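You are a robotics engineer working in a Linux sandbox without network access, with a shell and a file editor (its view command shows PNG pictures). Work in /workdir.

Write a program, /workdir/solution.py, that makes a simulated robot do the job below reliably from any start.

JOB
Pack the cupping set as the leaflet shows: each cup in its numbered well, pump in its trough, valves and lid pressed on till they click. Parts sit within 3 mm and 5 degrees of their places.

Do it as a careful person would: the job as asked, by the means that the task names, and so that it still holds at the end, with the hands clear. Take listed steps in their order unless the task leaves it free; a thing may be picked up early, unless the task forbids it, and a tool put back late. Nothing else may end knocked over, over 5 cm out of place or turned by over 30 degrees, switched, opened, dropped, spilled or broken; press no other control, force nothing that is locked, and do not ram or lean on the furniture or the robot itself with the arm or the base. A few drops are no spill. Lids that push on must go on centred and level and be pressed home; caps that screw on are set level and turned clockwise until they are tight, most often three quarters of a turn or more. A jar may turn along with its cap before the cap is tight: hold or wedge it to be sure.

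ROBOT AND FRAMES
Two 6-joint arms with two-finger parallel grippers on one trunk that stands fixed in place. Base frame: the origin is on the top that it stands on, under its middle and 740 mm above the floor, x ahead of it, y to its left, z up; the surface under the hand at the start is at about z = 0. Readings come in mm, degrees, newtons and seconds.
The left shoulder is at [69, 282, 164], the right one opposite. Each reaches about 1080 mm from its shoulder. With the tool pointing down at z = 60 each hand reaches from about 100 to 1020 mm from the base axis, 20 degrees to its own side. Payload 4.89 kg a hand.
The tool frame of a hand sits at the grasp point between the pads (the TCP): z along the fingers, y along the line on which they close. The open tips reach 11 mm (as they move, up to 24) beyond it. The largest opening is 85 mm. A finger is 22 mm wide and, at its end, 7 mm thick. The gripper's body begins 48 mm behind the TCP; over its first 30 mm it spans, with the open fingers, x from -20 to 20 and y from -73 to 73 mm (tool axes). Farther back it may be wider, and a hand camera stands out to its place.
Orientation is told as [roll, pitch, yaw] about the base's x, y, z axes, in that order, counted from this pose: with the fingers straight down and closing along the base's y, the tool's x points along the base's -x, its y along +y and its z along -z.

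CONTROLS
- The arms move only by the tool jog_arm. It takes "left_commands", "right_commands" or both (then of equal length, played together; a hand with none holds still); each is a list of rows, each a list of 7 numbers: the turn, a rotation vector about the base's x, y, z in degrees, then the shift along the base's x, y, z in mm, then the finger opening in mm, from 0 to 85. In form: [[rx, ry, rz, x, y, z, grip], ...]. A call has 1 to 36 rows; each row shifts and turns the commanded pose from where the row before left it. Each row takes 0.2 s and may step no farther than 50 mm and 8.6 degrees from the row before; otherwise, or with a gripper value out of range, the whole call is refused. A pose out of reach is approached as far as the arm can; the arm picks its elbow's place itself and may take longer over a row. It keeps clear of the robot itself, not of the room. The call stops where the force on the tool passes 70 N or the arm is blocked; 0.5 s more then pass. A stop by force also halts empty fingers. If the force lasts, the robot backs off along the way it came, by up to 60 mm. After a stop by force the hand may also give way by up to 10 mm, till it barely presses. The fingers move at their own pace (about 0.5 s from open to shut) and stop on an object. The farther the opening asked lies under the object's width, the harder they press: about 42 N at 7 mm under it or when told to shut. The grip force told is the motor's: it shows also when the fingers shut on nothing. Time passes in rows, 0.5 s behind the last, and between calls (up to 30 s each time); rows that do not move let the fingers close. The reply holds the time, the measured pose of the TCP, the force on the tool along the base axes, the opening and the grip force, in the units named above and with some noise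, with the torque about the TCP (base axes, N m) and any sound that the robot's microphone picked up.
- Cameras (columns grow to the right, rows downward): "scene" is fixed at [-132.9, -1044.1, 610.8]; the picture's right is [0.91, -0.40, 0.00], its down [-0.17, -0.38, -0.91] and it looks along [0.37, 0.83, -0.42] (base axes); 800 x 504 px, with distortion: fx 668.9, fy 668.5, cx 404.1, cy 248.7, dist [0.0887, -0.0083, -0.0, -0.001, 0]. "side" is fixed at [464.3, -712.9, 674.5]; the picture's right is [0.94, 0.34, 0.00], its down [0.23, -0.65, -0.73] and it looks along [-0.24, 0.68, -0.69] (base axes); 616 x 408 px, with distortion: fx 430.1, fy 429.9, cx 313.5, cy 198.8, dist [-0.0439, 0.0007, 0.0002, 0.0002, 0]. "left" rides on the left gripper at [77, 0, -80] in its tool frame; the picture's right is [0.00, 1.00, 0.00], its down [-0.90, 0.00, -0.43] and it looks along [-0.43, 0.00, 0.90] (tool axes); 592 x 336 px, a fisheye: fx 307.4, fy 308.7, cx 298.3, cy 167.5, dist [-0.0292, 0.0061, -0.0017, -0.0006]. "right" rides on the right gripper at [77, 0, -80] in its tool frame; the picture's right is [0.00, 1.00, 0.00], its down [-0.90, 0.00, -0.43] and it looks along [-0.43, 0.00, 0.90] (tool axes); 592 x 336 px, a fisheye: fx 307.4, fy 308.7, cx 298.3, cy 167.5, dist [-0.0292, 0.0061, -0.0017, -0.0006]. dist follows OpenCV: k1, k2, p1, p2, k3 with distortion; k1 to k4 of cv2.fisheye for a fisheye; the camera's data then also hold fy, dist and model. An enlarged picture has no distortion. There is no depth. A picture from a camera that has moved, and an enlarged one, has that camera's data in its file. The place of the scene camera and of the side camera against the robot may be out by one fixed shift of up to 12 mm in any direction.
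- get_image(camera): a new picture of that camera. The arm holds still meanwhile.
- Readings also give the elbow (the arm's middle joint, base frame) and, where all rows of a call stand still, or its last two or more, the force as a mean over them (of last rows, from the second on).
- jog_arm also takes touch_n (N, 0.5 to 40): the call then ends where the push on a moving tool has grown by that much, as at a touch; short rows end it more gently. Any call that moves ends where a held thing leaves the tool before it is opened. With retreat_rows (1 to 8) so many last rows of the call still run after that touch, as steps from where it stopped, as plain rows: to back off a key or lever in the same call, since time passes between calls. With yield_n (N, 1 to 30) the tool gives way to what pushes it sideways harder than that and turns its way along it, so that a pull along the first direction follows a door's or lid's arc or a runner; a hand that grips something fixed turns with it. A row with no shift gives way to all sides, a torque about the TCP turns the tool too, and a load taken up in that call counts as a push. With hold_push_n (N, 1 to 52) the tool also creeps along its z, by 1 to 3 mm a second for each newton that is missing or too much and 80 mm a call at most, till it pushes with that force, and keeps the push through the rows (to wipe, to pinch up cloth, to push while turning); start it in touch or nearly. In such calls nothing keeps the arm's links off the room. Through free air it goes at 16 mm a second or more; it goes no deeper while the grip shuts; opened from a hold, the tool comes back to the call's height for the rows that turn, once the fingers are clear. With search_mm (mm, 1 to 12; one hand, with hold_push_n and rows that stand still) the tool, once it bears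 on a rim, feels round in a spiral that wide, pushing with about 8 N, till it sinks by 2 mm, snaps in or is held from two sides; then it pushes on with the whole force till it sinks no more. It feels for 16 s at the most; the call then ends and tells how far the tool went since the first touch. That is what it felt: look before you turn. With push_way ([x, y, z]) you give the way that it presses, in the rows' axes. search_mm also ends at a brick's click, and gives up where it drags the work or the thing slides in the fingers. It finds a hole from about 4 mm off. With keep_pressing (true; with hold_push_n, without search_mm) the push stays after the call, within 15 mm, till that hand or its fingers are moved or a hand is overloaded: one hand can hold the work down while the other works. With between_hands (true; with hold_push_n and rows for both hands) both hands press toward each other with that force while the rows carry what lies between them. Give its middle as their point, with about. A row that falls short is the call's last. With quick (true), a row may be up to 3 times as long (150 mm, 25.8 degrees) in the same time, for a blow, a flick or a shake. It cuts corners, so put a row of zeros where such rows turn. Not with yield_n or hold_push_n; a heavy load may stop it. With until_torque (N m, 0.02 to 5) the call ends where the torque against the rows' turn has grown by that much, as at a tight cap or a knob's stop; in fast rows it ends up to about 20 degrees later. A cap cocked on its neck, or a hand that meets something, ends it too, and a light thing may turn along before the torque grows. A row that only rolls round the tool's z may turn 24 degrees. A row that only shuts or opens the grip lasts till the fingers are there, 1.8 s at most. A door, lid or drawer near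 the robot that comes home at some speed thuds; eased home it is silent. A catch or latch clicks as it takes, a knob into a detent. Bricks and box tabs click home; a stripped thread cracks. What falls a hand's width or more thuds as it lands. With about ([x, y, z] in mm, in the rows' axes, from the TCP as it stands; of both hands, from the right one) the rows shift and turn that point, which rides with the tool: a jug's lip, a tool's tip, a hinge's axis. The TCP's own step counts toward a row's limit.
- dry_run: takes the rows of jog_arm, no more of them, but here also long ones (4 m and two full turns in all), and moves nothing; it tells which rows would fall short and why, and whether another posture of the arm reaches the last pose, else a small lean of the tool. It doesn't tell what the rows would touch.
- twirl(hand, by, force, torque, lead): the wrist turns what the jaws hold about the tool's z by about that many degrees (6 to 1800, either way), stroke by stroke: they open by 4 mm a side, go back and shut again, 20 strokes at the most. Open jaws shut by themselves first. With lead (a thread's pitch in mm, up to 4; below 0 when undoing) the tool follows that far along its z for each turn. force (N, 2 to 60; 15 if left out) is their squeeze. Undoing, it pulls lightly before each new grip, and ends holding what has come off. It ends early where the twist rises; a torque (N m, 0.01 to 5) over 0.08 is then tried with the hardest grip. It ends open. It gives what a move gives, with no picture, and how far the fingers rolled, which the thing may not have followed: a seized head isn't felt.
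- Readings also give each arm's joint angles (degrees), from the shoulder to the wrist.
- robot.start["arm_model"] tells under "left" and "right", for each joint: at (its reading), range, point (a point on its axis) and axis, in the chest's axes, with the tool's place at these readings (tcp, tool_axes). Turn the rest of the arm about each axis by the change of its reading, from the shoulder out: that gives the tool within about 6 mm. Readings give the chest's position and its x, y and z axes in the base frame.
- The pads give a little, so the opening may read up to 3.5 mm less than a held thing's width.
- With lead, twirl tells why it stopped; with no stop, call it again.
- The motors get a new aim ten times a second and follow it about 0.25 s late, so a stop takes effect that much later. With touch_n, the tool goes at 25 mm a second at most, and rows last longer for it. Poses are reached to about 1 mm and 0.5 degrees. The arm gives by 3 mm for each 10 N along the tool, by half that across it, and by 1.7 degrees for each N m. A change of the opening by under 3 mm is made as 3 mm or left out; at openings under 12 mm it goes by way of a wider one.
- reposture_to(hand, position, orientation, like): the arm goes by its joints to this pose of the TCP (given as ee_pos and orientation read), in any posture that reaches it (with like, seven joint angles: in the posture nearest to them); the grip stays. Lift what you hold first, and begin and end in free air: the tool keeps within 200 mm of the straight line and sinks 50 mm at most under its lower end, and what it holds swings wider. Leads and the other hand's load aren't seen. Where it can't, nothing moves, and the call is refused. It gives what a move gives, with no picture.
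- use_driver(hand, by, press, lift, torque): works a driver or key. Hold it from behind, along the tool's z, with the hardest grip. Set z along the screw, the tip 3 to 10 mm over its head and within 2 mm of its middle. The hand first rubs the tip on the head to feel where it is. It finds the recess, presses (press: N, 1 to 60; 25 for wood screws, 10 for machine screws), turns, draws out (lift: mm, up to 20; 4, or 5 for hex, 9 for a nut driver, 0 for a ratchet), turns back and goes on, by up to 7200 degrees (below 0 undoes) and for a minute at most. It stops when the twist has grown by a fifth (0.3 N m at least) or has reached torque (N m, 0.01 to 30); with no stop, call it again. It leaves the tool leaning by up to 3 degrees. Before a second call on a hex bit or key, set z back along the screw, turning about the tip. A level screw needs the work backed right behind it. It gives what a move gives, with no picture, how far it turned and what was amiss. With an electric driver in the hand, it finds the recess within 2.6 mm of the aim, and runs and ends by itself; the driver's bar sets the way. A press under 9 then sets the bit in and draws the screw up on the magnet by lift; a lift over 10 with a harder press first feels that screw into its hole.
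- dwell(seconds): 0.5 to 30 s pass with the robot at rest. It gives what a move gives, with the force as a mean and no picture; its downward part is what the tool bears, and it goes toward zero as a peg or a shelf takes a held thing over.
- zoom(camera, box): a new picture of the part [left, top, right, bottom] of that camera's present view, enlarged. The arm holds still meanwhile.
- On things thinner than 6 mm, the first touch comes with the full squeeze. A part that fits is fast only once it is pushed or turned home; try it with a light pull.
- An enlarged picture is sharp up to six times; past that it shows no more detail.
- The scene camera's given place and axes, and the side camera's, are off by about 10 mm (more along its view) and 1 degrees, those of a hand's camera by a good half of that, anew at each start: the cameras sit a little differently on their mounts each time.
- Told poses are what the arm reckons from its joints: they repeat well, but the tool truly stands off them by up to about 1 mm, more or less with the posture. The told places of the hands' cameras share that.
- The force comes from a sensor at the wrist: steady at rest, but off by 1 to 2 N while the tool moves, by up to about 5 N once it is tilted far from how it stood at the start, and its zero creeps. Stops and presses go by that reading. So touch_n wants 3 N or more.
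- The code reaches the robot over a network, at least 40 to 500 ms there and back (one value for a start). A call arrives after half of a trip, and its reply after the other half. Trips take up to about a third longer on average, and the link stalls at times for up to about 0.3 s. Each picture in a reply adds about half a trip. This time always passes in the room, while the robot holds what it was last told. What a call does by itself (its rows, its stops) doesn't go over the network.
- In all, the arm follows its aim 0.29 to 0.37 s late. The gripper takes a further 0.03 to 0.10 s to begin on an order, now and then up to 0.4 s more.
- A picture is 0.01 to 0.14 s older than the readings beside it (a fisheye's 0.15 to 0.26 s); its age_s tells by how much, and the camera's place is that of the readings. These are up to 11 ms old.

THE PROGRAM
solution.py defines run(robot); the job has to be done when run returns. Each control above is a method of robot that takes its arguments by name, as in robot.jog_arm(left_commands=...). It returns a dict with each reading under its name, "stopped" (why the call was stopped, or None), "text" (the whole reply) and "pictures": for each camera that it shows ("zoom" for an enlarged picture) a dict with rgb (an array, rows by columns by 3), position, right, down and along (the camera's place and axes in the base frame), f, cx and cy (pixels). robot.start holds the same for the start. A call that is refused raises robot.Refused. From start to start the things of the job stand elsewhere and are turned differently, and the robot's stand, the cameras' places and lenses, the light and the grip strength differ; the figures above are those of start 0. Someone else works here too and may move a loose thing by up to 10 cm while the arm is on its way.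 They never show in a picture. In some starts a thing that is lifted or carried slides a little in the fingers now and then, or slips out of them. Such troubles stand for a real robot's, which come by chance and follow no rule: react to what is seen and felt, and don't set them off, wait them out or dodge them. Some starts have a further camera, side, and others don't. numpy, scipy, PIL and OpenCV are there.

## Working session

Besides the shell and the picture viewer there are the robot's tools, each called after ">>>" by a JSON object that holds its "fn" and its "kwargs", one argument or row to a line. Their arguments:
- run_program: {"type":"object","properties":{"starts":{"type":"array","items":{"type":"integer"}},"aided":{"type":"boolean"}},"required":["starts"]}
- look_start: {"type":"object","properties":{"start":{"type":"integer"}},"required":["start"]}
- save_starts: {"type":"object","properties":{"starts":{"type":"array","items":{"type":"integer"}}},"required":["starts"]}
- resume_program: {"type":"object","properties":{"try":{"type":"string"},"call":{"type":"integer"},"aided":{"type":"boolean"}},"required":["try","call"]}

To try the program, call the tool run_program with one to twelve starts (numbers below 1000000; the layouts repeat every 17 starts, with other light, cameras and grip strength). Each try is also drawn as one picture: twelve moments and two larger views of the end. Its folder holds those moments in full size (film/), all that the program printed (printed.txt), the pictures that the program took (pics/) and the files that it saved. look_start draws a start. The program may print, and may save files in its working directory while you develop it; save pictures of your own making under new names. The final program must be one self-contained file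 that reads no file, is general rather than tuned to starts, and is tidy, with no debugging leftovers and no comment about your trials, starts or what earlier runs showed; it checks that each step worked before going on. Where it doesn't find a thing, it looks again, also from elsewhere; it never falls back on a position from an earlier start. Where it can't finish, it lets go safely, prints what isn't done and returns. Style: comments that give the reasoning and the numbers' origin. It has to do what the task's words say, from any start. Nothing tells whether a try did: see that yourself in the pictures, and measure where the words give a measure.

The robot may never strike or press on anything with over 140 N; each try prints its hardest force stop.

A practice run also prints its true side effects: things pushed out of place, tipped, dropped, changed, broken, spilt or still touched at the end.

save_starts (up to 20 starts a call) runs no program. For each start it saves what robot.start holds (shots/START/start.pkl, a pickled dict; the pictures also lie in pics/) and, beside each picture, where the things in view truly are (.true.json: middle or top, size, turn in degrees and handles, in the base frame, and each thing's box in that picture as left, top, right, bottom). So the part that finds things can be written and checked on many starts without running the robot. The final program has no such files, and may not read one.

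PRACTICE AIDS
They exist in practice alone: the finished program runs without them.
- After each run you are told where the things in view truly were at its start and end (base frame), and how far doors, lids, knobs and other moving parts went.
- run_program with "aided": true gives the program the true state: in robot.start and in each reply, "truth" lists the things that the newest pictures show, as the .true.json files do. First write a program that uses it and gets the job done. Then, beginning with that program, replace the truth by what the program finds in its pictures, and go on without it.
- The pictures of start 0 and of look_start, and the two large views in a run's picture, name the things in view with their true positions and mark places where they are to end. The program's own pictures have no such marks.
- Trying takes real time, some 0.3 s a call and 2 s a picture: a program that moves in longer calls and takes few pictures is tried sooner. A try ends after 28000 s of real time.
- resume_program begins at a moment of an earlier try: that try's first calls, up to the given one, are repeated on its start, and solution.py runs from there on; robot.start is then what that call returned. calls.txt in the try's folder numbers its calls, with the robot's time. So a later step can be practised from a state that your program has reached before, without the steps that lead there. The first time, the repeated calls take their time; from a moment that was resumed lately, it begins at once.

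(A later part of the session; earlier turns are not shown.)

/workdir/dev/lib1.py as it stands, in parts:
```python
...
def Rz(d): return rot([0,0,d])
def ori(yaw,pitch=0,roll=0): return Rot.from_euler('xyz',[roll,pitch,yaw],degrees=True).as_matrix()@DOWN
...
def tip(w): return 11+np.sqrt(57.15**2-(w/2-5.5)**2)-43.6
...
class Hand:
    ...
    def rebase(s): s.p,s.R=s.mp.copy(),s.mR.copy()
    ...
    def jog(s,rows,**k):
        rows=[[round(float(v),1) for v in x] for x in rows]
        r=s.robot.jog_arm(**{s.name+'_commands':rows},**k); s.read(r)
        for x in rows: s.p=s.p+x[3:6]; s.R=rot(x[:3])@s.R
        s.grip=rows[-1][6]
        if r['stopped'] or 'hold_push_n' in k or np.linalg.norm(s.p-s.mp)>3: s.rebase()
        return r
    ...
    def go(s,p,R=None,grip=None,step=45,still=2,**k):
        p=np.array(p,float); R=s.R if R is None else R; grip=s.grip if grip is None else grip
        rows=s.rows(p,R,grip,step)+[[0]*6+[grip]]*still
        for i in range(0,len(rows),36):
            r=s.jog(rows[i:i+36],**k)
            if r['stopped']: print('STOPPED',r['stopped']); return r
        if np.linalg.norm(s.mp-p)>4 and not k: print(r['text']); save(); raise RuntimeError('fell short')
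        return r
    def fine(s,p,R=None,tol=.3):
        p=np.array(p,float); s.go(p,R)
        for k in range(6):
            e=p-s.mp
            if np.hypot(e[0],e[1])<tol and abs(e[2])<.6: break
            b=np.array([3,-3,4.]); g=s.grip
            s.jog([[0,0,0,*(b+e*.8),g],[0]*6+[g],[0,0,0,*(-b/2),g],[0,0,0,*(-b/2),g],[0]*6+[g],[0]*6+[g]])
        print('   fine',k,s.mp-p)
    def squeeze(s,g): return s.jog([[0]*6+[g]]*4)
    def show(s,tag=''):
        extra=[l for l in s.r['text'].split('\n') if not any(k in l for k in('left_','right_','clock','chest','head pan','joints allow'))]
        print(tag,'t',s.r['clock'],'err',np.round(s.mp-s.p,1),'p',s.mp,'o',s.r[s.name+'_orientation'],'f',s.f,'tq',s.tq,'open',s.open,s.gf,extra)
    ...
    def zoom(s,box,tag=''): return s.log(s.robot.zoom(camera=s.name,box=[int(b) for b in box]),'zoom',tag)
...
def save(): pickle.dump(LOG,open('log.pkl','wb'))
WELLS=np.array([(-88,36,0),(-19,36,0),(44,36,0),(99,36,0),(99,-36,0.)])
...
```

View /workdir/view/a.png

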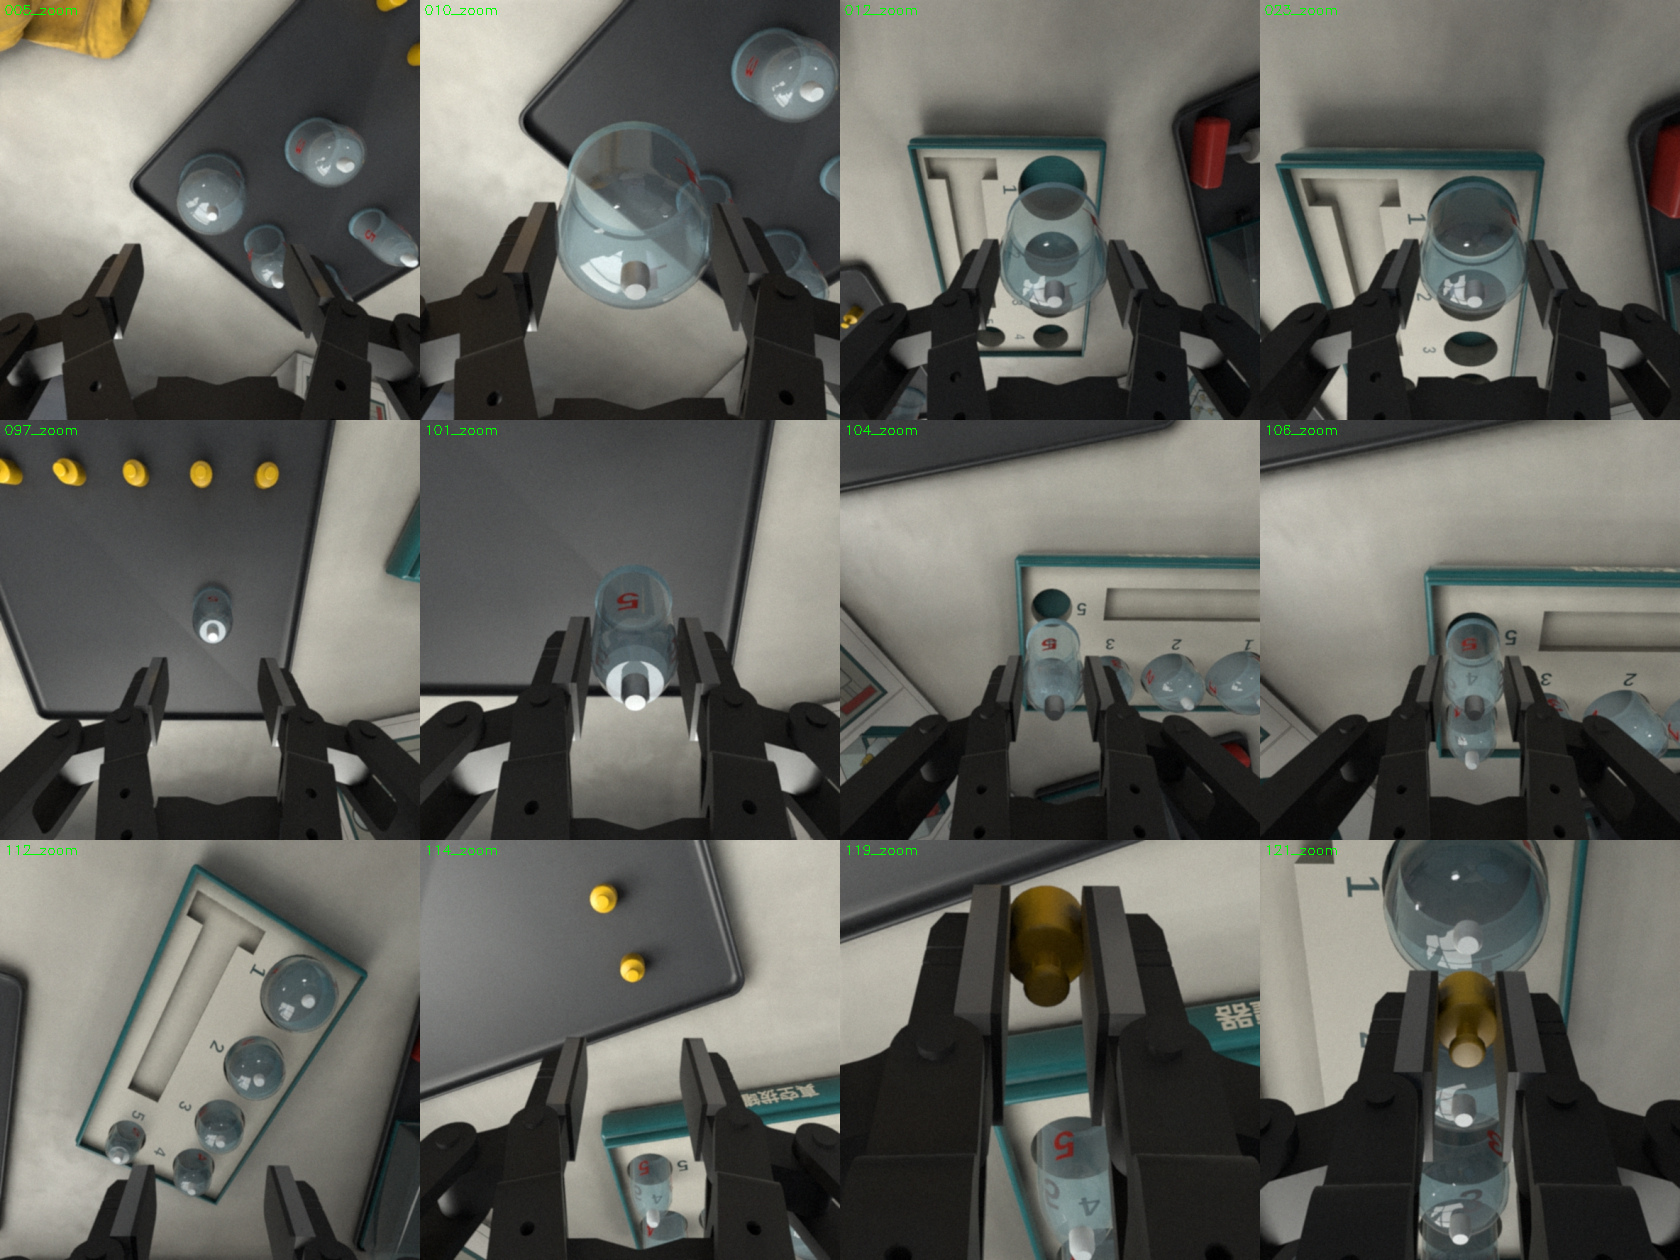

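```bash
cd /workdir && ls && ls dev runs view | head -100 && cat dev/lib1.py && cat dev/e7.py
```

```text
dev
mont.py
pics
runs
shots
solution.py
start0
view
dev:
a1.py
a2.py
ba0.py
e1.py
e2.py
e3.py
e4.py
e5.py
e6.py
e7.py
lib0.py
lib1.py
ov.py
sweep.py

runs:
002_start10
003_start0
004_start0
005_start0
006_start0
007_start0
008_start0
009_start0

view:
a.png
b.png
scenes0.png
scenes1.png
scenes2.png
import numpy as np, pickle, cv2, math
from scipy.spatial.transform import Rotation as Rot
np.set_printoptions(suppress=True,precision=2,linewidth=160)
DOWN=np.diag([-1.,1.,-1.]); UP=np.array([0,0,1.])
def rot(v): return Rot.from_rotvec(v,degrees=True).as_matrix()
def rotvec(R): return Rot.from_matrix(R).as_rotvec(degrees=True)
def Rz(d): return rot([0,0,d])
def ori(yaw,pitch=0,roll=0): return Rot.from_euler('xyz',[roll,pitch,yaw],degrees=True).as_matrix()@DOWN
def wrap(a): return (a+180)%360-180
def tip(w): return 11+np.sqrt(57.15**2-(w/2-5.5)**2)-43.6
def split(R):
    q=Rot.from_matrix(R@DOWN).as_quat(); yaw=wrap(np.degrees(2*np.arctan2(q[2],q[3])))
    return yaw, rotvec(Rz(-yaw)@R@DOWN)
LOG=[]
class Hand:
    def __init__(s,robot,name):
        s.robot,s.name=robot,name; s.side=1 if name=='left' else -1; s.read(robot.start); s.rebase(); s.grip=85. if s.open>80 else s.open
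    def rebase(s): s.p,s.R=s.mp.copy(),s.mR.copy()
    def read(s,r):
        n=s.name; s.r=r
        s.mp=np.array(r[n+'_ee_pos']); o=r[n+'_orientation']; s.mR=ori(o[2],o[1],o[0])
        s.f=np.array(r[n+'_force']); s.open=r[n+'_opening']; s.gf=r[n+'_grip_force']; s.q=r[n+'_joint angles']; s.tq=np.array(r[n+'_wrist_torque'])
    def jog(s,rows,**k):
        rows=[[round(float(v),1) for v in x] for x in rows]
        r=s.robot.jog_arm(**{s.name+'_commands':rows},**k); s.read(r)
        for x in rows: s.p=s.p+x[3:6]; s.R=rot(x[:3])@s.R
        s.grip=rows[-1][6]
        if r['stopped'] or 'hold_push_n' in k or np.linalg.norm(s.p-s.mp)>3: s.rebase()
        return r
    def yaw_of(s,p,R):
        w=p-242*R[:,2]-[60,420*s.side,0]; mid=np.degrees(np.arctan2(w[1],w[0])+s.side*np.arcsin(min(1,133/np.hypot(w[0],w[1]))))
        return mid+wrap(split(R)[0]-mid)
    def rows(s,p,R,grip,step=45):
        y0,y1=s.yaw_of(s.p,s.R),s.yaw_of(p,R); l0,l1=split(s.R)[1],split(R)[1]
        n=max(1,int(np.ceil(max(np.linalg.norm(p-s.p)/step,(abs(y1-y0)+np.linalg.norm(l1-l0))/8))))
        a,A=s.p,s.R; out=[]
        for t in np.arange(1,n+1)/n:
            d=np.round(s.p+t*(p-s.p)-a,1); w=np.round(rotvec(Rz(y0+t*(y1-y0))@rot(l0+t*(l1-l0))@DOWN@A.T),1)
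            a,A=a+d,rot(w)@A; out.append([*w,*d,grip])
        return out
    def go(s,p,R=None,grip=None,step=45,still=2,**k):
        p=np.array(p,float); R=s.R if R is None else R; grip=s.grip if grip is None else grip
        rows=s.rows(p,R,grip,step)+[[0]*6+[grip]]*still
        for i in range(0,len(rows),36):
            r=s.jog(rows[i:i+36],**k)
            if r['stopped']: print('STOPPED',r['stopped']); return r
        if np.linalg.norm(s.mp-p)>4 and not k: print(r['text']); save(); raise RuntimeError('fell short')
        return r
    def fine(s,p,R=None,tol=.3):
        p=np.array(p,float); s.go(p,R)
        for k in range(6):
            e=p-s.mp
            if np.hypot(e[0],e[1])<tol and abs(e[2])<.6: break
            b=np.array([3,-3,4.]); g=s.grip
            s.jog([[0,0,0,*(b+e*.8),g],[0]*6+[g],[0,0,0,*(-b/2),g],[0,0,0,*(-b/2),g],[0]*6+[g],[0]*6+[g]])
        print('   fine',k,s.mp-p)
    def squeeze(s,g): return s.jog([[0]*6+[g]]*4)
    def show(s,tag=''):
        extra=[l for l in s.r['text'].split('\n') if not any(k in l for k in('left_','right_','clock','chest','head pan','joints allow'))]
        print(tag,'t',s.r['clock'],'err',np.round(s.mp-s.p,1),'p',s.mp,'o',s.r[s.name+'_orientation'],'f',s.f,'tq',s.tq,'open',s.open,s.gf,extra)
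    def log(s,r,key,tag):
        p=r['pictures'][key]; LOG.append(dict(tag=tag,hand=s.name,mp=s.mp,mR=s.mR,q=s.q,open=s.open,pic=p,truth=r.get('truth'))); s.truth=r.get('truth'); return p
    def image(s,tag=''): return s.log(s.robot.get_image(camera=s.name),s.name,tag)
    def zoom(s,box,tag=''): return s.log(s.robot.zoom(camera=s.name,box=[int(b) for b in box]),'zoom',tag)
    def zoom_at(s,P,half,tag=''):
        c=s.mp+s.mR@[77,0,-85]; a=np.radians(25.45)
        C=s.mR@np.array([[0,1,0],[-np.cos(a),0,-np.sin(a)],[-np.sin(a),0,np.cos(a)]]).T
        v=C.T@(np.array(P)-c); r=np.hypot(v[0],v[1]); th=np.arctan2(r,v[2]); u=np.array([298.3,167.5])+307.4*th*(1-.0292*th*th)*v[:2]/r
        h=307.4*half/np.linalg.norm(v)
        hy=max(2,min(h,u[1],336-u[1])); hx=max(2,min(h,u[0],592-u[0])); box=[u[0]-hx,u[1]-hy,u[0]+hx,u[1]+hy]
        try: return s.zoom(box,tag)
        except s.robot.Refused as e: print('refused',box,e)
    def view(s,P,dist,yaw,pitch=0,roll=0,grip=None):
        R=ori(yaw,pitch,roll); a=np.radians(25.45-8)
        al=R@[-np.sin(a),0,np.cos(a)]
        return s.go(np.array(P)-al*dist-R@[77,0,-80],R,grip,still=3)
def save(): pickle.dump(LOG,open('log.pkl','wb'))
WELLS=np.array([(-88,36,0),(-19,36,0),(44,36,0),(99,36,0),(99,-36,0.)])
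CUPS=['largest','large','middle','small','smallest']
def run(robot):
    L,R=Hand(robot,'left'),Hand(robot,'right')
    T={t['name']:t for t in robot.start['truth']}
    L.go([400,450,380],still=0)
    R.go([380,-250,300])
    cs=T['cupping case']; cy=cs['yaw']; C=np.array([*cs['centre'][:2],0])
    for k,n in enumerate(CUPS):
        t=T[n+' suction cup']; c=np.array([*t['centre'][:2],0]); w=56-6*k
        gy=t['yaw']+90+[45,-45,45,0,0][k]; z=4+31+tip(w)
        R.go(c+UP*130,ori(gy),grip=min(85,w+16)); R.zoom([100,20,492,316],'precup%d'%k)
        R.go(c+UP*z,step=20); R.show('down'); R.squeeze(w-8); R.show('grip')
        R.go(c+UP*(z+85),step=30); R.show('up'); R.zoom([150,60,442,336],'held%d'%k)
        W=C+Rz(cy)@WELLS[k]
        R.go(W+UP*(z+85),ori(cy+(90 if k==4 else 0))); R.zoom([100,20,492,316],'high%d'%k)
        R.fine(W+UP*(z+30)); R.zoom([100,20,492,316],'hover%d'%k)
        R.go(W+UP*(z-5),step=5,still=0,touch_n=5); R.show('seat z=%.1f'%z)
        R.squeeze(w+6); R.go(W+UP*130); R.show('left')
    R.view(C+UP*30,330,0); R.zoom_at(C+UP*30,150,'cups in')
    print([(t['name'],t['centre'],t['tilt'],t['foot_top_z']) for t in R.truth if 'cup' in t['name']])
    V=[t for t in robot.start['truth'] if 'valve' in t['name']]
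    for k in range(5):
        c=np.array([*V[k]['centre'][:2],0]); az=np.degrees(np.arctan2(c[1]+420,c[0]-60)); lean=0 if k<2 else 20
        O=ori(az,lean); e=O[:,2]*tip(15); h=3 if lean==0 else 5.5
        R.go(c-e+UP*110,O,grip=35); R.zoom([150,60,442,336],'prevalve%d'%k)
        R.go(c-e+UP*(4+h),step=20); R.show('down'); R.squeeze(5); R.show('grip')
        R.go(c-e+UP*110,step=30); R.zoom([220,180,380,336],'heldvalve%d'%k)
        W=C+Rz(cy)@WELLS[k]; O=ori(cy+(90 if k==3 else 0),lean); e=O[:,2]*tip(15)
        R.go(W-e+UP*(68+h+28),O); R.zoom([200,130,400,330],'hovervalve%d'%k)
        R.fine(W-e+UP*(68+h+3)+[0,0,1,2,0][k]*Rz(cy)[:,0])
        R.go(W-e+UP*(55+h),step=3,still=0,touch_n=5); R.show('touch, valve bottom %.1f'%(R.mp[2]+e[2]-h))
        for F in (10,20,30,45):
            R.jog([[0]*6+[5]]*8,hold_push_n=F,push_way=[0,0,-1]); R.show('push %d, bottom %.1f'%(F,R.mp[2]+e[2]-h))
            if 'click' in R.r['text']: print(R.r.keys()); break
        R.squeeze(28); R.go(W-e+UP*130); R.zoom([200,100,400,300],'valve on%d'%k)
        print([(t['centre'],t['tilt'],t['foot_top_z']) for t in R.truth if 'valve' in t['name']])
    save()
```

```bash
cd /workdir && cat dev/ba0.py && cat dev/ov.py && cat mont.py && cat shots/0/pics/*right*.true.json | head -150
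```

```text
import pickle,numpy as np,cv2,sys
sys.path.insert(0,'.')
from mont import mont
from scipy.spatial.transform import Rotation as Rot
from scipy.optimize import least_squares
from scipy.ndimage import map_coordinates, gaussian_filter
np.set_printoptions(suppress=True,precision=2,linewidth=160)
LOG=[e for e in pickle.load(open('runs/004_start0/log.pkl','rb')) if e['tag']=='case']
a=np.arctan2(.43,.9028)
C0=np.array([[0,1,0],[-np.cos(a),0,-np.sin(a)],[-np.sin(a),0,np.cos(a)]]).T
def Rz(d): return Rot.from_euler('z',d,degrees=True).as_matrix()
s=1.04
g0=np.array([-86.2,32.2,28.8,-19.5,31.7,26,41.5,31.7,23.1,95,31.7,20.2,95,-38.3,17.5, -113.5,-95.5,49,-13,-69.5,-26.5,-55.5])*s
def model(g):
    P=[];N=[]
    for k in range(5):
        t=np.linspace(0,2*np.pi,60,endpoint=False); n=np.c_[np.cos(t),np.sin(t)]
        P.append(g[3*k:3*k+2]+g[3*k+2]*n);N.append(n)
    x0,x1,x2,h1,h0,s1,s0=g[15:]
    poly=np.array([[x0,h0],[x1,h0],[x1,s0],[x2,s0],[x2,s1],[x1,s1],[x1,h1],[x0,h1]])
    for i,n in enumerate([5,4,40,8,40,4,5,16]):
        A,B=poly[i],poly[(i+1)%8]; d=(B-A)/np.linalg.norm(B-A)
        P.append(A+np.linspace(.15 if n<10 else .05,.85 if n<10 else .95,n)[:,None]*(B-A)); N.append(np.tile([d[1],-d[0]],(n,1)))
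    P=np.vstack(P);N=np.vstack(N)
    return np.c_[P,0*P[:,0]],np.c_[N,0*P[:,0]]
MODE=sys.argv[1]
def cam(e,m):
    p=e['pic']; C=np.array([p['right'],p['down'],p['along']]).T; Rt=C@C0.T
    pos=p['position'] if MODE=='cam' else e['mp']+Rt@[77,0,-80]
    return pos+Rt@m[:3], C@Rot.from_rotvec(m[3:6],degrees=True).as_matrix(), p['f']*(1+m[6]/100),p['cx'],p['cy']
def proj(c,P):
    v=(P-c[0])@c[1]; return c[2]*v[:,:2]/v[:,2:]+[c[3],c[4]]
def meas(img,c,P,N,rng):
    u=proj(c,P); T=np.cross([0,0,1],N); t=proj(c,P+T*.1)-u; n=np.c_[t[:,1],-t[:,0]]; n/=np.linalg.norm(n,axis=1)[:,None]
    n*=np.sign(((proj(c,P+N*.1)-u)*n).sum(1))[:,None]
    S=np.arange(-rng,rng+.01,.25); Q=u[:,None]+S[None,:,None]*n[:,None]
    f=lambda Q:map_coordinates(img,[Q[...,1],Q[...,0]],order=1,mode='nearest')
    G=f(Q+n[:,None]*.75)-f(Q-n[:,None]*.75)
    k=G.argmax(1); ok=(k>0)&(k<len(S)-1)&(G.max(1)>6)
    k=np.clip(k,1,len(S)-2); i=np.arange(len(k)); a,b,cc=G[i,k-1],G[i,k],G[i,k+1]
    d=S[k]+.25*np.clip(.5*(a-cc)/np.minimum(a-2*b+cc,-1e-6),-1,1)
    return u+d[:,None]*n,n,ok
for e in LOG: e['g']=gaussian_filter(e['pic']['rgb'][:,:,0].astype(float),.8)
# per-view pose first
P,N=model(g0)
def near(c,P,N): return ((c[0]-P)*N).sum(1)/(c[0][2]-P[:,2])
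for e in LOG:
    c=cam(e,np.zeros(7)); x=np.array([282,50,26-11,0,0,-27.5])
    def W(x): R=Rot.from_euler('xyz',x[3:],degrees=True).as_matrix(); return P@R.T+x[:3],N@R.T
    best=None
    G=np.hypot(*np.gradient(gaussian_filter(e['g'],1.5)))
    for dx in range(-14,15,2):
      for dy in range(-14,15,2):
        for dz in (-10,-5,0,5,10,15,20):
          u=proj(c,W(x+[dx,dy,dz,0,0,0])[0]); sc=np.minimum(map_coordinates(G,[u[:,1],u[:,0]],order=1),5).sum()
          if best is None or sc>best[0]: best=sc,x+[dx,dy,dz,0,0,0]
    x=best[1]
    for rng in (4,3,2,2,1.5):
        q,n,ok=meas(e['g'],c,*W(x),rng); nr=near(c,*W(x)); ok&=(nr>-0.02)|(nr<-.12)
        r=least_squares(lambda x:(((proj(c,W(x)[0])-q)*n).sum(1))[ok],x,loss='soft_l1',f_scale=.3); x=r.x
    e['obs']=meas(e['g'],c,*W(x),2.5); e['obs'][2][:]&=(nr>-0.02)|(nr<-.12); print(x,ok.sum(),r.fun.std())
def unpack(v): return v[:7],v[7:14],v[14:18],v[18:]
def res(v,split=False):
    mr,ml,x,g=unpack(v); P,N=model(g); P=P@Rz(x[3]).T+x[:3]; out=[]
    for e in LOG:
        q,n,ok=e['obs']; out.append(((proj(cam(e,mr if e['hand']=='right' else ml),P)-q)*n).sum(1)[ok])
    if split: return out
    return np.r_[np.concatenate(out),(x[0]-282)*10,(x[1]-50)*10,(g[20]+g[21]-g[18]-g[19])*10,(g[1]-g[10])*100,mr[6]*FW,ml[6]*FW]
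for FW in (100,0.01):
    v=np.r_[np.zeros(14),282,50,26,-27,g0]
    r=least_squares(res,v,loss='soft_l1',f_scale=.5); 
    for p in unpack(r.x): print(p)
    print(np.array([np.median(abs(o))*1.48 for o in res(r.x,1)]),r.cost)
print('--- per-view offsets')
n=len(LOG)
def res2(v,split=False):
    mr,ml,x,g=unpack(v[:40]); P,N=model(g); P=P@Rz(x[3]).T+x[:3]; out=[]; D=v[40:].reshape(n,6)
    for e,d in zip(LOG,D):
        c=list(cam(e,mr if e['hand']=='right' else ml)); c[0]=c[0]+d[:3]; c[1]=Rot.from_rotvec(d[3:],degrees=True).as_matrix()@c[1]
        q,nn,ok=e['obs']; out.append(((proj(c,P)-q)*nn).sum(1)[ok])
    if split: return out
    return np.r_[np.concatenate(out),(x[0]-282)*10,(x[1]-50)*10,(g[20]+g[21]-g[18]-g[19])*10,(g[1]-g[10])*100,mr[6]*100,ml[6]*100,(D*[.5,.5,.5,10,10,10]).ravel()]
r=least_squares(res2,np.r_[r.x,np.zeros(6*n)],loss='soft_l1',f_scale=.5)
for p in unpack(r.x[:40]): print(p)
print(np.array([np.median(abs(o))*1.48 for o in res2(r.x,1)]),r.cost)
for e,d in zip(LOG,r.x[40:].reshape(n,6)):
    p=e['pic']; C=np.array([p['right'],p['down'],p['along']]).T; Rt=C@C0.T
    print(e['hand'],d,p['position']-e['mp']-Rt@[77,0,-80],e['q'])
import pickle,numpy as np,cv2,sys
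sys.path.insert(0,'.')
from mont import mont
from scipy.spatial.transform import Rotation as Rot
np.set_printoptions(suppress=True,precision=2,linewidth=160)
a=np.arctan2(.43,.9028)
C0=np.array([[0,1,0],[-np.cos(a),0,-np.sin(a)],[-np.sin(a),0,np.cos(a)]]).T
M={'right':np.array([0.03,-2.5,-7.83,-0.11,1.03,-0.51]),'left':np.array([2.71,8.43,-8.61,-0.05,0.33,-0.02])}
def Rz(d): return Rot.from_euler('z',d,degrees=True).as_matrix()
def cam(e):
    m=M[e['hand']]; p=e['pic']; C=np.array([p['right'],p['down'],p['along']]).T; Rt=C@C0.T
    return e['mp']+Rt@([77,0,-80]+m[:3]), C@Rot.from_rotvec(m[3:6],degrees=True).as_matrix(), p['f'],p['cx'],p['cy']
def proj(c,P):
    v=(np.array(P)-c[0])@c[1]; return c[2]*v[...,:2]/v[...,2:]+[c[3],c[4]]
def rect(e,O,U,V,w,h,s):
    X,Y=np.meshgrid(np.arange(-w,w,1/s),np.arange(h,-h,-1/s))
    u=proj(cam(e),O+X[...,None]*U+Y[...,None]*V).astype('f')
    im=cv2.remap(e['pic']['rgb'][:,:,::-1].copy(),u[...,0],u[...,1],cv2.INTER_CUBIC)
    for k in range(-int(w//10)*10,int(w),10): cv2.line(im,(int((k+w)*s),0),(int((k+w)*s),12 if k else 30),(0,0,255))
    for k in range(-int(h//10)*10,int(h),10): cv2.line(im,(0,int((h-k)*s)),(12 if k else 30,int((h-k)*s)),(0,0,255))
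    return im
import sys,cv2,numpy as np
def mont(files,out,cols=2,w=None):
    ims=[cv2.imread(f) if isinstance(f,str) else f for f in files]
    if w: ims=[cv2.resize(i,(w,int(i.shape[0]*w/i.shape[1])),interpolation=cv2.INTER_AREA if w<i.shape[1] else cv2.INTER_CUBIC) for i in ims]
    H=max(i.shape[0] for i in ims);W=max(i.shape[1] for i in ims)
    rows=-(-len(ims)//cols)
    M=np.zeros((rows*H,cols*W,3),np.uint8)
    for k,i in enumerate(ims):
        r,c=divmod(k,cols);M[r*H:r*H+i.shape[0],c*W:c*W+i.shape[1]]=i
        if isinstance(files[k],str): cv2.putText(M,files[k].split('/')[-1][:-4],(c*W+4,r*H+14),0,.45,(0,255,0),1)
    cv2.imwrite(out,M)
if __name__=='__main__':
    mont(sys.argv[4:],sys.argv[1],int(sys.argv[2]),int(sys.argv[3]) or None)
{"time_s": 0.0, "things": [{"name": "cupping case", "centre": [282.0, 50.0, 17.0], "size": [260.0, 160.0, 34.0], "yaw": -27.0, "tilt": 0, "foot_top_z": [0.0, 34.0], "box": [317, -171, 585, 54]}, {"name": "largest suction cup", "centre": [387.0, -381.0, 36.0], "size": [58.0, 56.0, 64.0], "yaw": -107.0, "tilt": 0, "foot_top_z": [4.0, 68.0], "box": [45, -50, 119, 25]}, {"name": "large suction cup", "centre": [433.0, -228.0, 36.0], "size": [52.0, 50.0, 64.0], "yaw": -107.0, "tilt": 0, "foot_top_z": [4.0, 68.0], "box": [157, -27, 220, 29]}, {"name": "middle suction cup", "centre": [316.0, -323.0, 36.0], "size": [46.0, 44.0, 64.0], "yaw": -107.0, "tilt": 0, "foot_top_z": [4.0, 68.0], "box": [80, -108, 158, -38]}, {"name": "small suction cup", "centre": [415.0, -306.0, 36.0], "size": [40.0, 38.0, 64.0], "yaw": -107.0, "tilt": 0, "foot_top_z": [4.0, 68.0], "box": [99, -29, 157, 21]}, {"name": "smallest suction cup", "centre": [349.0, -229.0, 36.0], "size": [34.0, 32.0, 64.0], "yaw": -107.0, "tilt": 0, "foot_top_z": [4.0, 68.0], "box":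 [162, -90, 215, -43]}, {"name": "hand suction pump", "centre": [273.0, 325.0, 18.0], "size": [164.0, 56.0, 28.0], "yaw": 73.0, "tilt": 0, "foot_top_z": [4.0, 32.0], "box": [514, -106, 605, -4]}, {"name": "yellow valve", "centre": [264.0, -165.0, 15.0], "size": [15.0, 15.0, 22.0], "yaw": 73.0, "tilt": 0, "foot_top_z": [4.0, 26.0], "box": [243, -136, 260, -120]}, {"name": "yellow valve", "centre": [251.0, -209.0, 15.0], "size": [15.0, 15.0, 22.0], "yaw": 73.0, "tilt": 0, "foot_top_z": [4.0, 26.0], "box": [205, -141, 226, -123]}, {"name": "yellow valve", "centre": [238.0, -253.0, 15.0], "size": [15.0, 15.0, 22.0], "yaw": 73.0, "tilt": 0, "foot_top_z": [4.0, 26.0], "box": [169, -143, 195, -123]}, {"name": "yellow valve", "centre": [225.0, -297.0, 15.0], "size": [15.0, 15.0, 22.0], "yaw": 73.0, "tilt": 0, "foot_top_z": [4.0, 26.0], "box": [136, -144, 166, -121]}, {"name": "yellow valve", "centre": [211.0, -341.0, 15.0], "size": [15.0, 15.0, 22.0], "yaw": 73.0, "tilt": 0, "foot_top_z": [4.0, 26.0], "box": [106, -143, 140, -116]}, {"name": "cupping case lid", "centre": [421.0, 365.0, 62.0], "size": [260.0, 160.0, 95.0], "yaw": -92.0, "tilt": 0, "foot_top_z": [14.0, 109.0], "box": [496, -59, 633, 118]}, {"name": "cupping set leaflet", "centre": [635.0, 40.0, 133.0], "size": [420.0, 193.0, 265.0], "yaw": -90.0, "tilt": 0, "foot_top_z": [0.0, 265.0], "box": [202, 88, 621, 377]}, {"name": "black cupping tray", "centre": [319.0, -277.0, 6.0], "size": [270.0, 300.0, 12.0], "yaw": -107.0, "tilt": 0, "foot_top_z": [0.0, 12.0], "box": [17, -171, 304, 88]}, {"name": "black pump tray", "centre": [367.0, 366.0, 7.0], "size": [270.0, 300.0, 14.0], "yaw": -92.0, "tilt": 0, "foot_top_z": [0.0, 14.0], "box": [456, -128, 633, 121]}]}
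```

View /workdir/start0/pics/000_side.png

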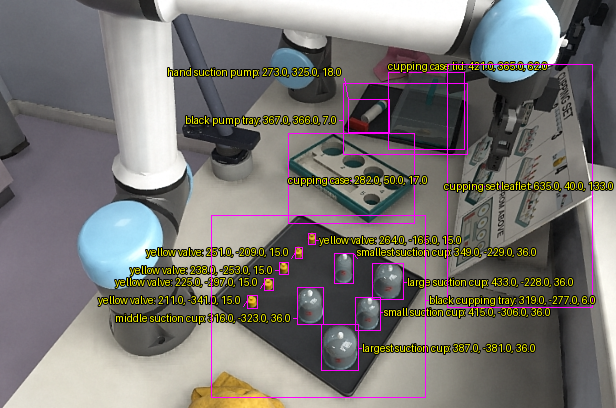

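```bash
cd /workdir && tail -60 runs/009_start0/printed.txt | cut -c1-330; tail -25 runs/009_start0/calls.txt | cut -c1-200; ls runs/009_start0 runs/009_start0/pics | head -80
```

```text
seat z=57.1 t 99.5 err [0. 0. 0.] p [337.3  62.   59.6] o [-0.2, 0.2, -26.9] f [-0.1  0.2  0.6] tq [ 0.   -0.02  0.01] open 45.1 34.6 ["stopped in row 7 (right hand): the force on the tool changed by as much as was asked; the commanded pose now lies on the row's line, as far along as the tool got"]
left t 103.3 err [ 0.4 -0.3  0.2] p [337.9  61.8 130.2] o [-0.2, 0.2, -26.9] f [ 0.2 -0.3 -0.7] tq [ 0.04  0.03 -0.01] open 50.4 0.0 []
down t 109.4 err [-0.1 -0.2 -0.2] p [ 414.9 -306.2   57.7] o [0.0, -0.4, -16.8] f [ 0.2 -0.1  0.2] tq [0.02 0.02 0.  ] open 54.4 0.0 []
grip t 111.3 err [-0.1 -0.2 -0.1] p [ 414.9 -306.2   57.8] o [0.0, -0.4, -16.8] f [ 0.2 -0.3  0.5] tq [0.02 0.04 0.  ] open 40.0 36.0 []
up t 113.4 err [ 0.2 -0.4 -0.1] p [ 415.2 -306.4  142.8] o [0.0, -0.3, -16.8] f [ 0.1 -0.1 -0.8] tq [ 0.02  0.01 -0.01] open 40.0 36.0 []
   fine 5 [-0.45 -0.03 -0.03]
STOPPED stopped in row 7 (right hand): the force on the tool changed by as much as was asked; the commanded pose now lies on the row's line, as far along as the tool got
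seat z=57.9 t 135.7 err [0. 0. 0.] p [386.6  37.4  59.9] o [0.2, -0.1, -27.3] f [-0.2  0.   1.4] tq [-0.01 -0.01 -0.01] open 40.0 35.1 ["stopped in row 7 (right hand): the force on the tool changed by as much as was asked; the commanded pose now lies on the row's line, as far along as the tool got"]
left t 139.5 err [-0.1 -0.1 -0.2] p [386.5  37.  129.8] o [0.2, -0.1, -27.3] f [ 0.1  0.1 -0.2] tq [-0.02  0.   -0.01] open 43.9 0.1 []
down t 145.0 err [-0.1 -0.8 -0.2] p [ 348.9 -229.8   58.4] o [-0.2, 0.0, -16.8] f [ 0.3 -0.1  0.6] tq [0.01 0.04 0.01] open 48.0 0.1 []
grip t 146.9 err [-0.1 -0.8 -0.1] p [ 348.9 -229.8   58.5] o [-0.2, -0.1, -16.8] f [0.4 0.1 1.1] tq [-0.01  0.04  0.  ] open 34.0 37.9 []
up t 149.0 err [ 0.  -0.6  0.5] p [ 349.  -229.6  144.1] o [-0.2, -0.1, -16.8] f [-0.2 -0.6 -0.5] tq [ 0.1  -0.03 -0.02] open 33.6 35.1 []
   fine 0 [ 0.13 -0.18  0.32]
STOPPED stopped in row 8 (right hand): the force on the tool changed by as much as was asked; the commanded pose now lies on the row's line, as far along as the tool got
seat z=58.6 t 158.9 err [0. 0. 0.] p [354.  -27.   60.1] o [0.0, -0.2, 63.1] f [-0.1 -0.1  1.1] tq [ 0.05 -0.01  0.01] open 33.6 35.7 ["stopped in row 8 (right hand): the force on the tool changed by as much as was asked; the commanded pose now lies on the row's line, as far along as the tool got"]
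left t 162.7 err [-0.2 -0.4  0. ] p [353.7 -27.4 130. ] o [0.0, -0.2, 63.1] f [ 0.  -0.7 -0.1] tq [ 0.11 -0.01 -0.02] open 38.4 0.1 []
[('cupping case', [282.0, 50.0, 17.0], 0, [0.0, 34.0]), ('largest suction cup', [220.0, 122.0, 38.0], 0, [6.0, 70.0]), ('large suction cup', [281.0, 91.0, 38.0], 0, [6.0, 70.0]), ('middle suction cup', [337.0, 62.0, 38.0], 0, [6.0, 70.0]), ('small suction cup', [387.0, 38.0, 38.0], 0, [6.0, 70.0]), ('smallest suction cup', [354.
down t 172.6 err [ 0.6 -0.7  0.1] p [ 264.6 -165.7   31.6] o [-0.1, 0.3, 51.3] f [-0.3 -0.1  0.9] tq [ 0.02 -0.05  0.  ] open 35.2 0.0 []
grip t 174.8 err [ 0.6 -0.7  0.1] p [ 264.6 -165.7   31.6] o [0.0, 0.3, 51.3] f [-0.2 -0.2  0.8] tq [ 0.02 -0.03  0.  ] open 14.8 36.2 []
   fine 2 [ 0.06 -0.23  0.09]
STOPPED stopped in row 5 (right hand): the force on the tool changed by as much as was asked; the commanded pose now lies on the row's line, as far along as the tool got
touch, valve bottom 63.4 t 189.7 err [0. 0. 0.] p [220.6 122.3  90.9] o [0.0, 0.0, -27.0] f [-0.1 -0.9  1. ] tq [ 0.11 -0.01  0.01] open 14.8 36.0 ["stopped in row 5 (right hand): the force on the tool changed by as much as was asked; the commanded pose now lies on the row's line, as far along as the tool got"]
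push 10, bottom 63.3 t 192.3 err [0. 0. 0.] p [220.6 122.3  90.8] o [0.2, 0.0, -27.0] f [-0.2 -0.3  9.4] tq [ 0.08 -0.02  0.  ] open 14.8 36.5 []
push 20, bottom 63.1 t 194.9 err [0. 0. 0.] p [220.7 122.8  90.6] o [0.2, 0.0, -27.0] f [-2. -3. 19.] tq [0.06 0.   0.  ] open 14.8 36.2 []
push 30, bottom 58.2 t 197.5 err [0. 0. 0.] p [220.5 123.   85.7] o [0.1, 0.0, -26.9] f [-2.7 -4.6 29.3] tq [-0.13  0.09  0.  ] open 14.8 36.0 ['heard: snap']
push 45, bottom 58.1 t 200.1 err [0. 0. 0.] p [220.5 123.   85.6] o [0.0, 0.0, -26.9] f [-4.6 -8.4 44. ] tq [-0.25  0.16  0.  ] open 14.8 35.7 []
clock: 205.0
left_ee_pos: [400.0, 449.7, 380.1]
left_orientation: [0.1, 0.1, 0.0]
left_force: [0.0, 0.5, 0.3]
left_mean force: [0.07, 0.36, 0.14]
left_wrist_torque: [-0.05, 0.01, 0.0]
left_opening: 85.2
left_grip_force: 0.0
left_joint angles: [-28.0, -23.8, 0.0, 103.7, 79.8, 90.1, -28.0]
left_elbow: [-88.0, 333.0, 552.9]
right_ee_pos: [219.2, 120.3, 136.5]
right_orientation: [0.0, 0.0, -27.0]
right_force: [0.0, -0.2, -0.7]
right_mean force: [-0.51, -0.49, -0.12]
right_wrist_torque: [0.03, -0.01, -0.01]
right_opening: 28.3
right_grip_force: 0.1
right_joint angles: [59.8, 14.7, 0.0, 105.3, 120.0, 90.0, 86.8]
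right_elbow: [108.1, -323.0, 575.1]
right joints allow a turn about the tool's z of: [80.0, -260.0]
chest position: [-0.1, 0.1, 163.9]
chest axes: [[1.0, 0.0, 0.0], [0.0, 1.0, 0.0], [0.0, 0.0, 1.0]]
Traceback (most recent call last):
  File "solution.py", line 113, in run
    R.squeeze(28); R.go(W-e+UP*130); R.zoom([200,100,400,300],'valve on%d'%k)
                   ~~~~^^^^^^^^^^^^
  File "solution.py", line 47, in go
    if np.linalg.norm(s.mp-p)>4 and not k: print(r['text']); save(); raise RuntimeError('fell short')
                                                                     ^^^^^^^^^^^^^^^^^^^^^^^^^^^^^^^^
RuntimeError: fell short
82 155.6 s jog_arm
83 156.1 s zoom
84 158.9 s jog_arm
85 160.9 s jog_arm
86 162.7 s jog_arm
87 165.9 s jog_arm
88 166.3 s zoom
89 169.4 s jog_arm
90 169.8 s zoom
91 172.6 s jog_arm
92 174.8 s jog_arm
93 177.0 s jog_arm
94 177.4 s zoom
95 181.1 s jog_arm
96 181.5 s zoom
97 183.3 s jog_arm
98 185.6 s jog_arm
99 187.8 s jog_arm
100 189.7 s jog_arm
101 192.3 s jog_arm
102 194.9 s jog_arm
103 197.5 s jog_arm
104 200.1 s jog_arm
105 203.2 s jog_arm
106 205.0 s jog_arm
runs/009_start0:
calls.txt
film
film.png
log.pkl
pics
printed.txt
solution.py

runs/009_start0/pics:
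000_left.json
000_left.png
000_right.json
000_right.png
000_scene.json
000_scene.png
000_side.json
000_side.png
005_zoom.json
005_zoom.png
010_zoom.json
010_zoom.png
012_zoom.json
012_zoom.png
023_zoom.json
023_zoom.png
030_zoom.json
030_zoom.png
035_zoom.json
035_zoom.png
037_zoom.json
037_zoom.png
048_zoom.json
048_zoom.png
055_zoom.json
055_zoom.png
060_zoom.json
060_zoom.png
062_zoom.json
062_zoom.png
066_zoom.json
066_zoom.png
073_zoom.json
073_zoom.png
078_zoom.json
078_zoom.png
080_zoom.json
080_zoom.png
090_zoom.json
090_zoom.png
097_zoom.json
097_zoom.png
101_zoom.json
101_zoom.png
104_zoom.json
104_zoom.png
106_zoom.json
106_zoom.png
112_zoom.json
112_zoom.png
114_zoom.json
114_zoom.png
119_zoom.json
119_zoom.png
121_zoom.json
121_zoom.png
```

```bash
cd /workdir && cat > dev/e8.py <<'EOF'
def run(robot):
    L,R=Hand(robot,'left'),Hand(robot,'right')
    C=np.array([282,50,0.]); cy=-27
    V=[(264,-165),(251,-209),(238,-253),(225,-297),(211,-341)]
    for k in range(1,5):
        c=np.array([*V[k],0.]); az=np.degrees(np.arctan2(c[1]+420,c[0]-60)); lean=0 if k<2 else 20
        O=ori(az,lean); e=O[:,2]*tip(15); h=3 if lean==0 else 5.5
        R.go(R.p*[1,1,0]+UP*150); R.go(c-e+UP*110,O,grip=35); R.zoom([150,60,442,336],'prevalve%d'%k)
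        R.go(c-e+UP*(4+h),step=20); R.show('down'); R.squeeze(5); R.show('grip')
        off=R.mp+e-c-UP*(4+h)
        R.go(c-e+UP*110,step=30); R.zoom([220,180,380,336],'heldvalve%d'%k)
        W=C+Rz(cy)@WELLS[k]; O=ori(cy+(90 if k==3 else 0),lean); e=O[:,2]*tip(15)
        R.go(W-e+UP*(68+h+28),O); R.zoom([200,130,400,330],'hovervalve%d'%k)
        d=[0,1.5,2.5,3.5,0][k]*O[:,1]
        R.fine(W-e+UP*(68+h+5)+d)
        R.go(W-e+UP*(55+h)+d,step=3,still=0,touch_n=5); R.show('touch, valve bottom %.1f'%(R.mp[2]+e[2]-h))
        R.jog([[0]*6+[5]]*8,hold_push_n=10,push_way=[0,0,-1]); R.show('push 10, bottom %.1f'%(R.mp[2]+e[2]-h))
        if R.mp[2]+e[2]-h>65:
            R.jog([[0]*6+[5]]*8,hold_push_n=12,push_way=[0,0,-1],search_mm=5); R.show('search, bottom %.1f'%(R.mp[2]+e[2]-h))
        R.jog([[0]*6+[5]]*2); R.show('still')
        R.squeeze(28); R.show('open'); R.jog([[0,0,0,0,0,20,28]]*2+[[0]*6+[28]]*2); R.show('up 40'); R.rebase()
        R.zoom([200,100,400,300],'valve loose%d'%k)
        print([(t['centre'],t['tilt'],t['foot_top_z']) for t in R.truth if 'valve' in t['name']])
        O=ori(cy+(90 if k==3 else 0)); 
        R.go(W+UP*(85+tip(0)+8),O,grip=0)
        R.go(W+UP*(85+tip(0)-10),step=3,still=0,touch_n=5); R.show('knob top %.1f'%(R.mp[2]-tip(0)))
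        for F in (15,25,35,50):
            R.jog([[0]*7]*6,hold_push_n=F,push_way=[0,0,-1]); R.show('push %d, top %.1f'%(F,R.mp[2]-tip(0)))
            if 'snap' in R.r['text']: print({k:v for k,v in R.r.items() if 'left' not in k and 'right' not in k and k not in('text','truth')}); break
        R.jog([[0,0,0,0,0,20,0]]*2+[[0]*7]*2); R.show('up 40'); R.rebase()
        R.zoom([200,100,400,300],'valve on%d'%k)
        print([(t['centre'],t['tilt'],t['foot_top_z']) for t in R.truth if 'valve' in t['name']])
    R.go(R.p*[1,1,0]+UP*200); R.go([380,-350,300],ori(0),85)
    save()
EOF
cat dev/lib1.py dev/e8.py > solution.py
```

```text
(no output)
```

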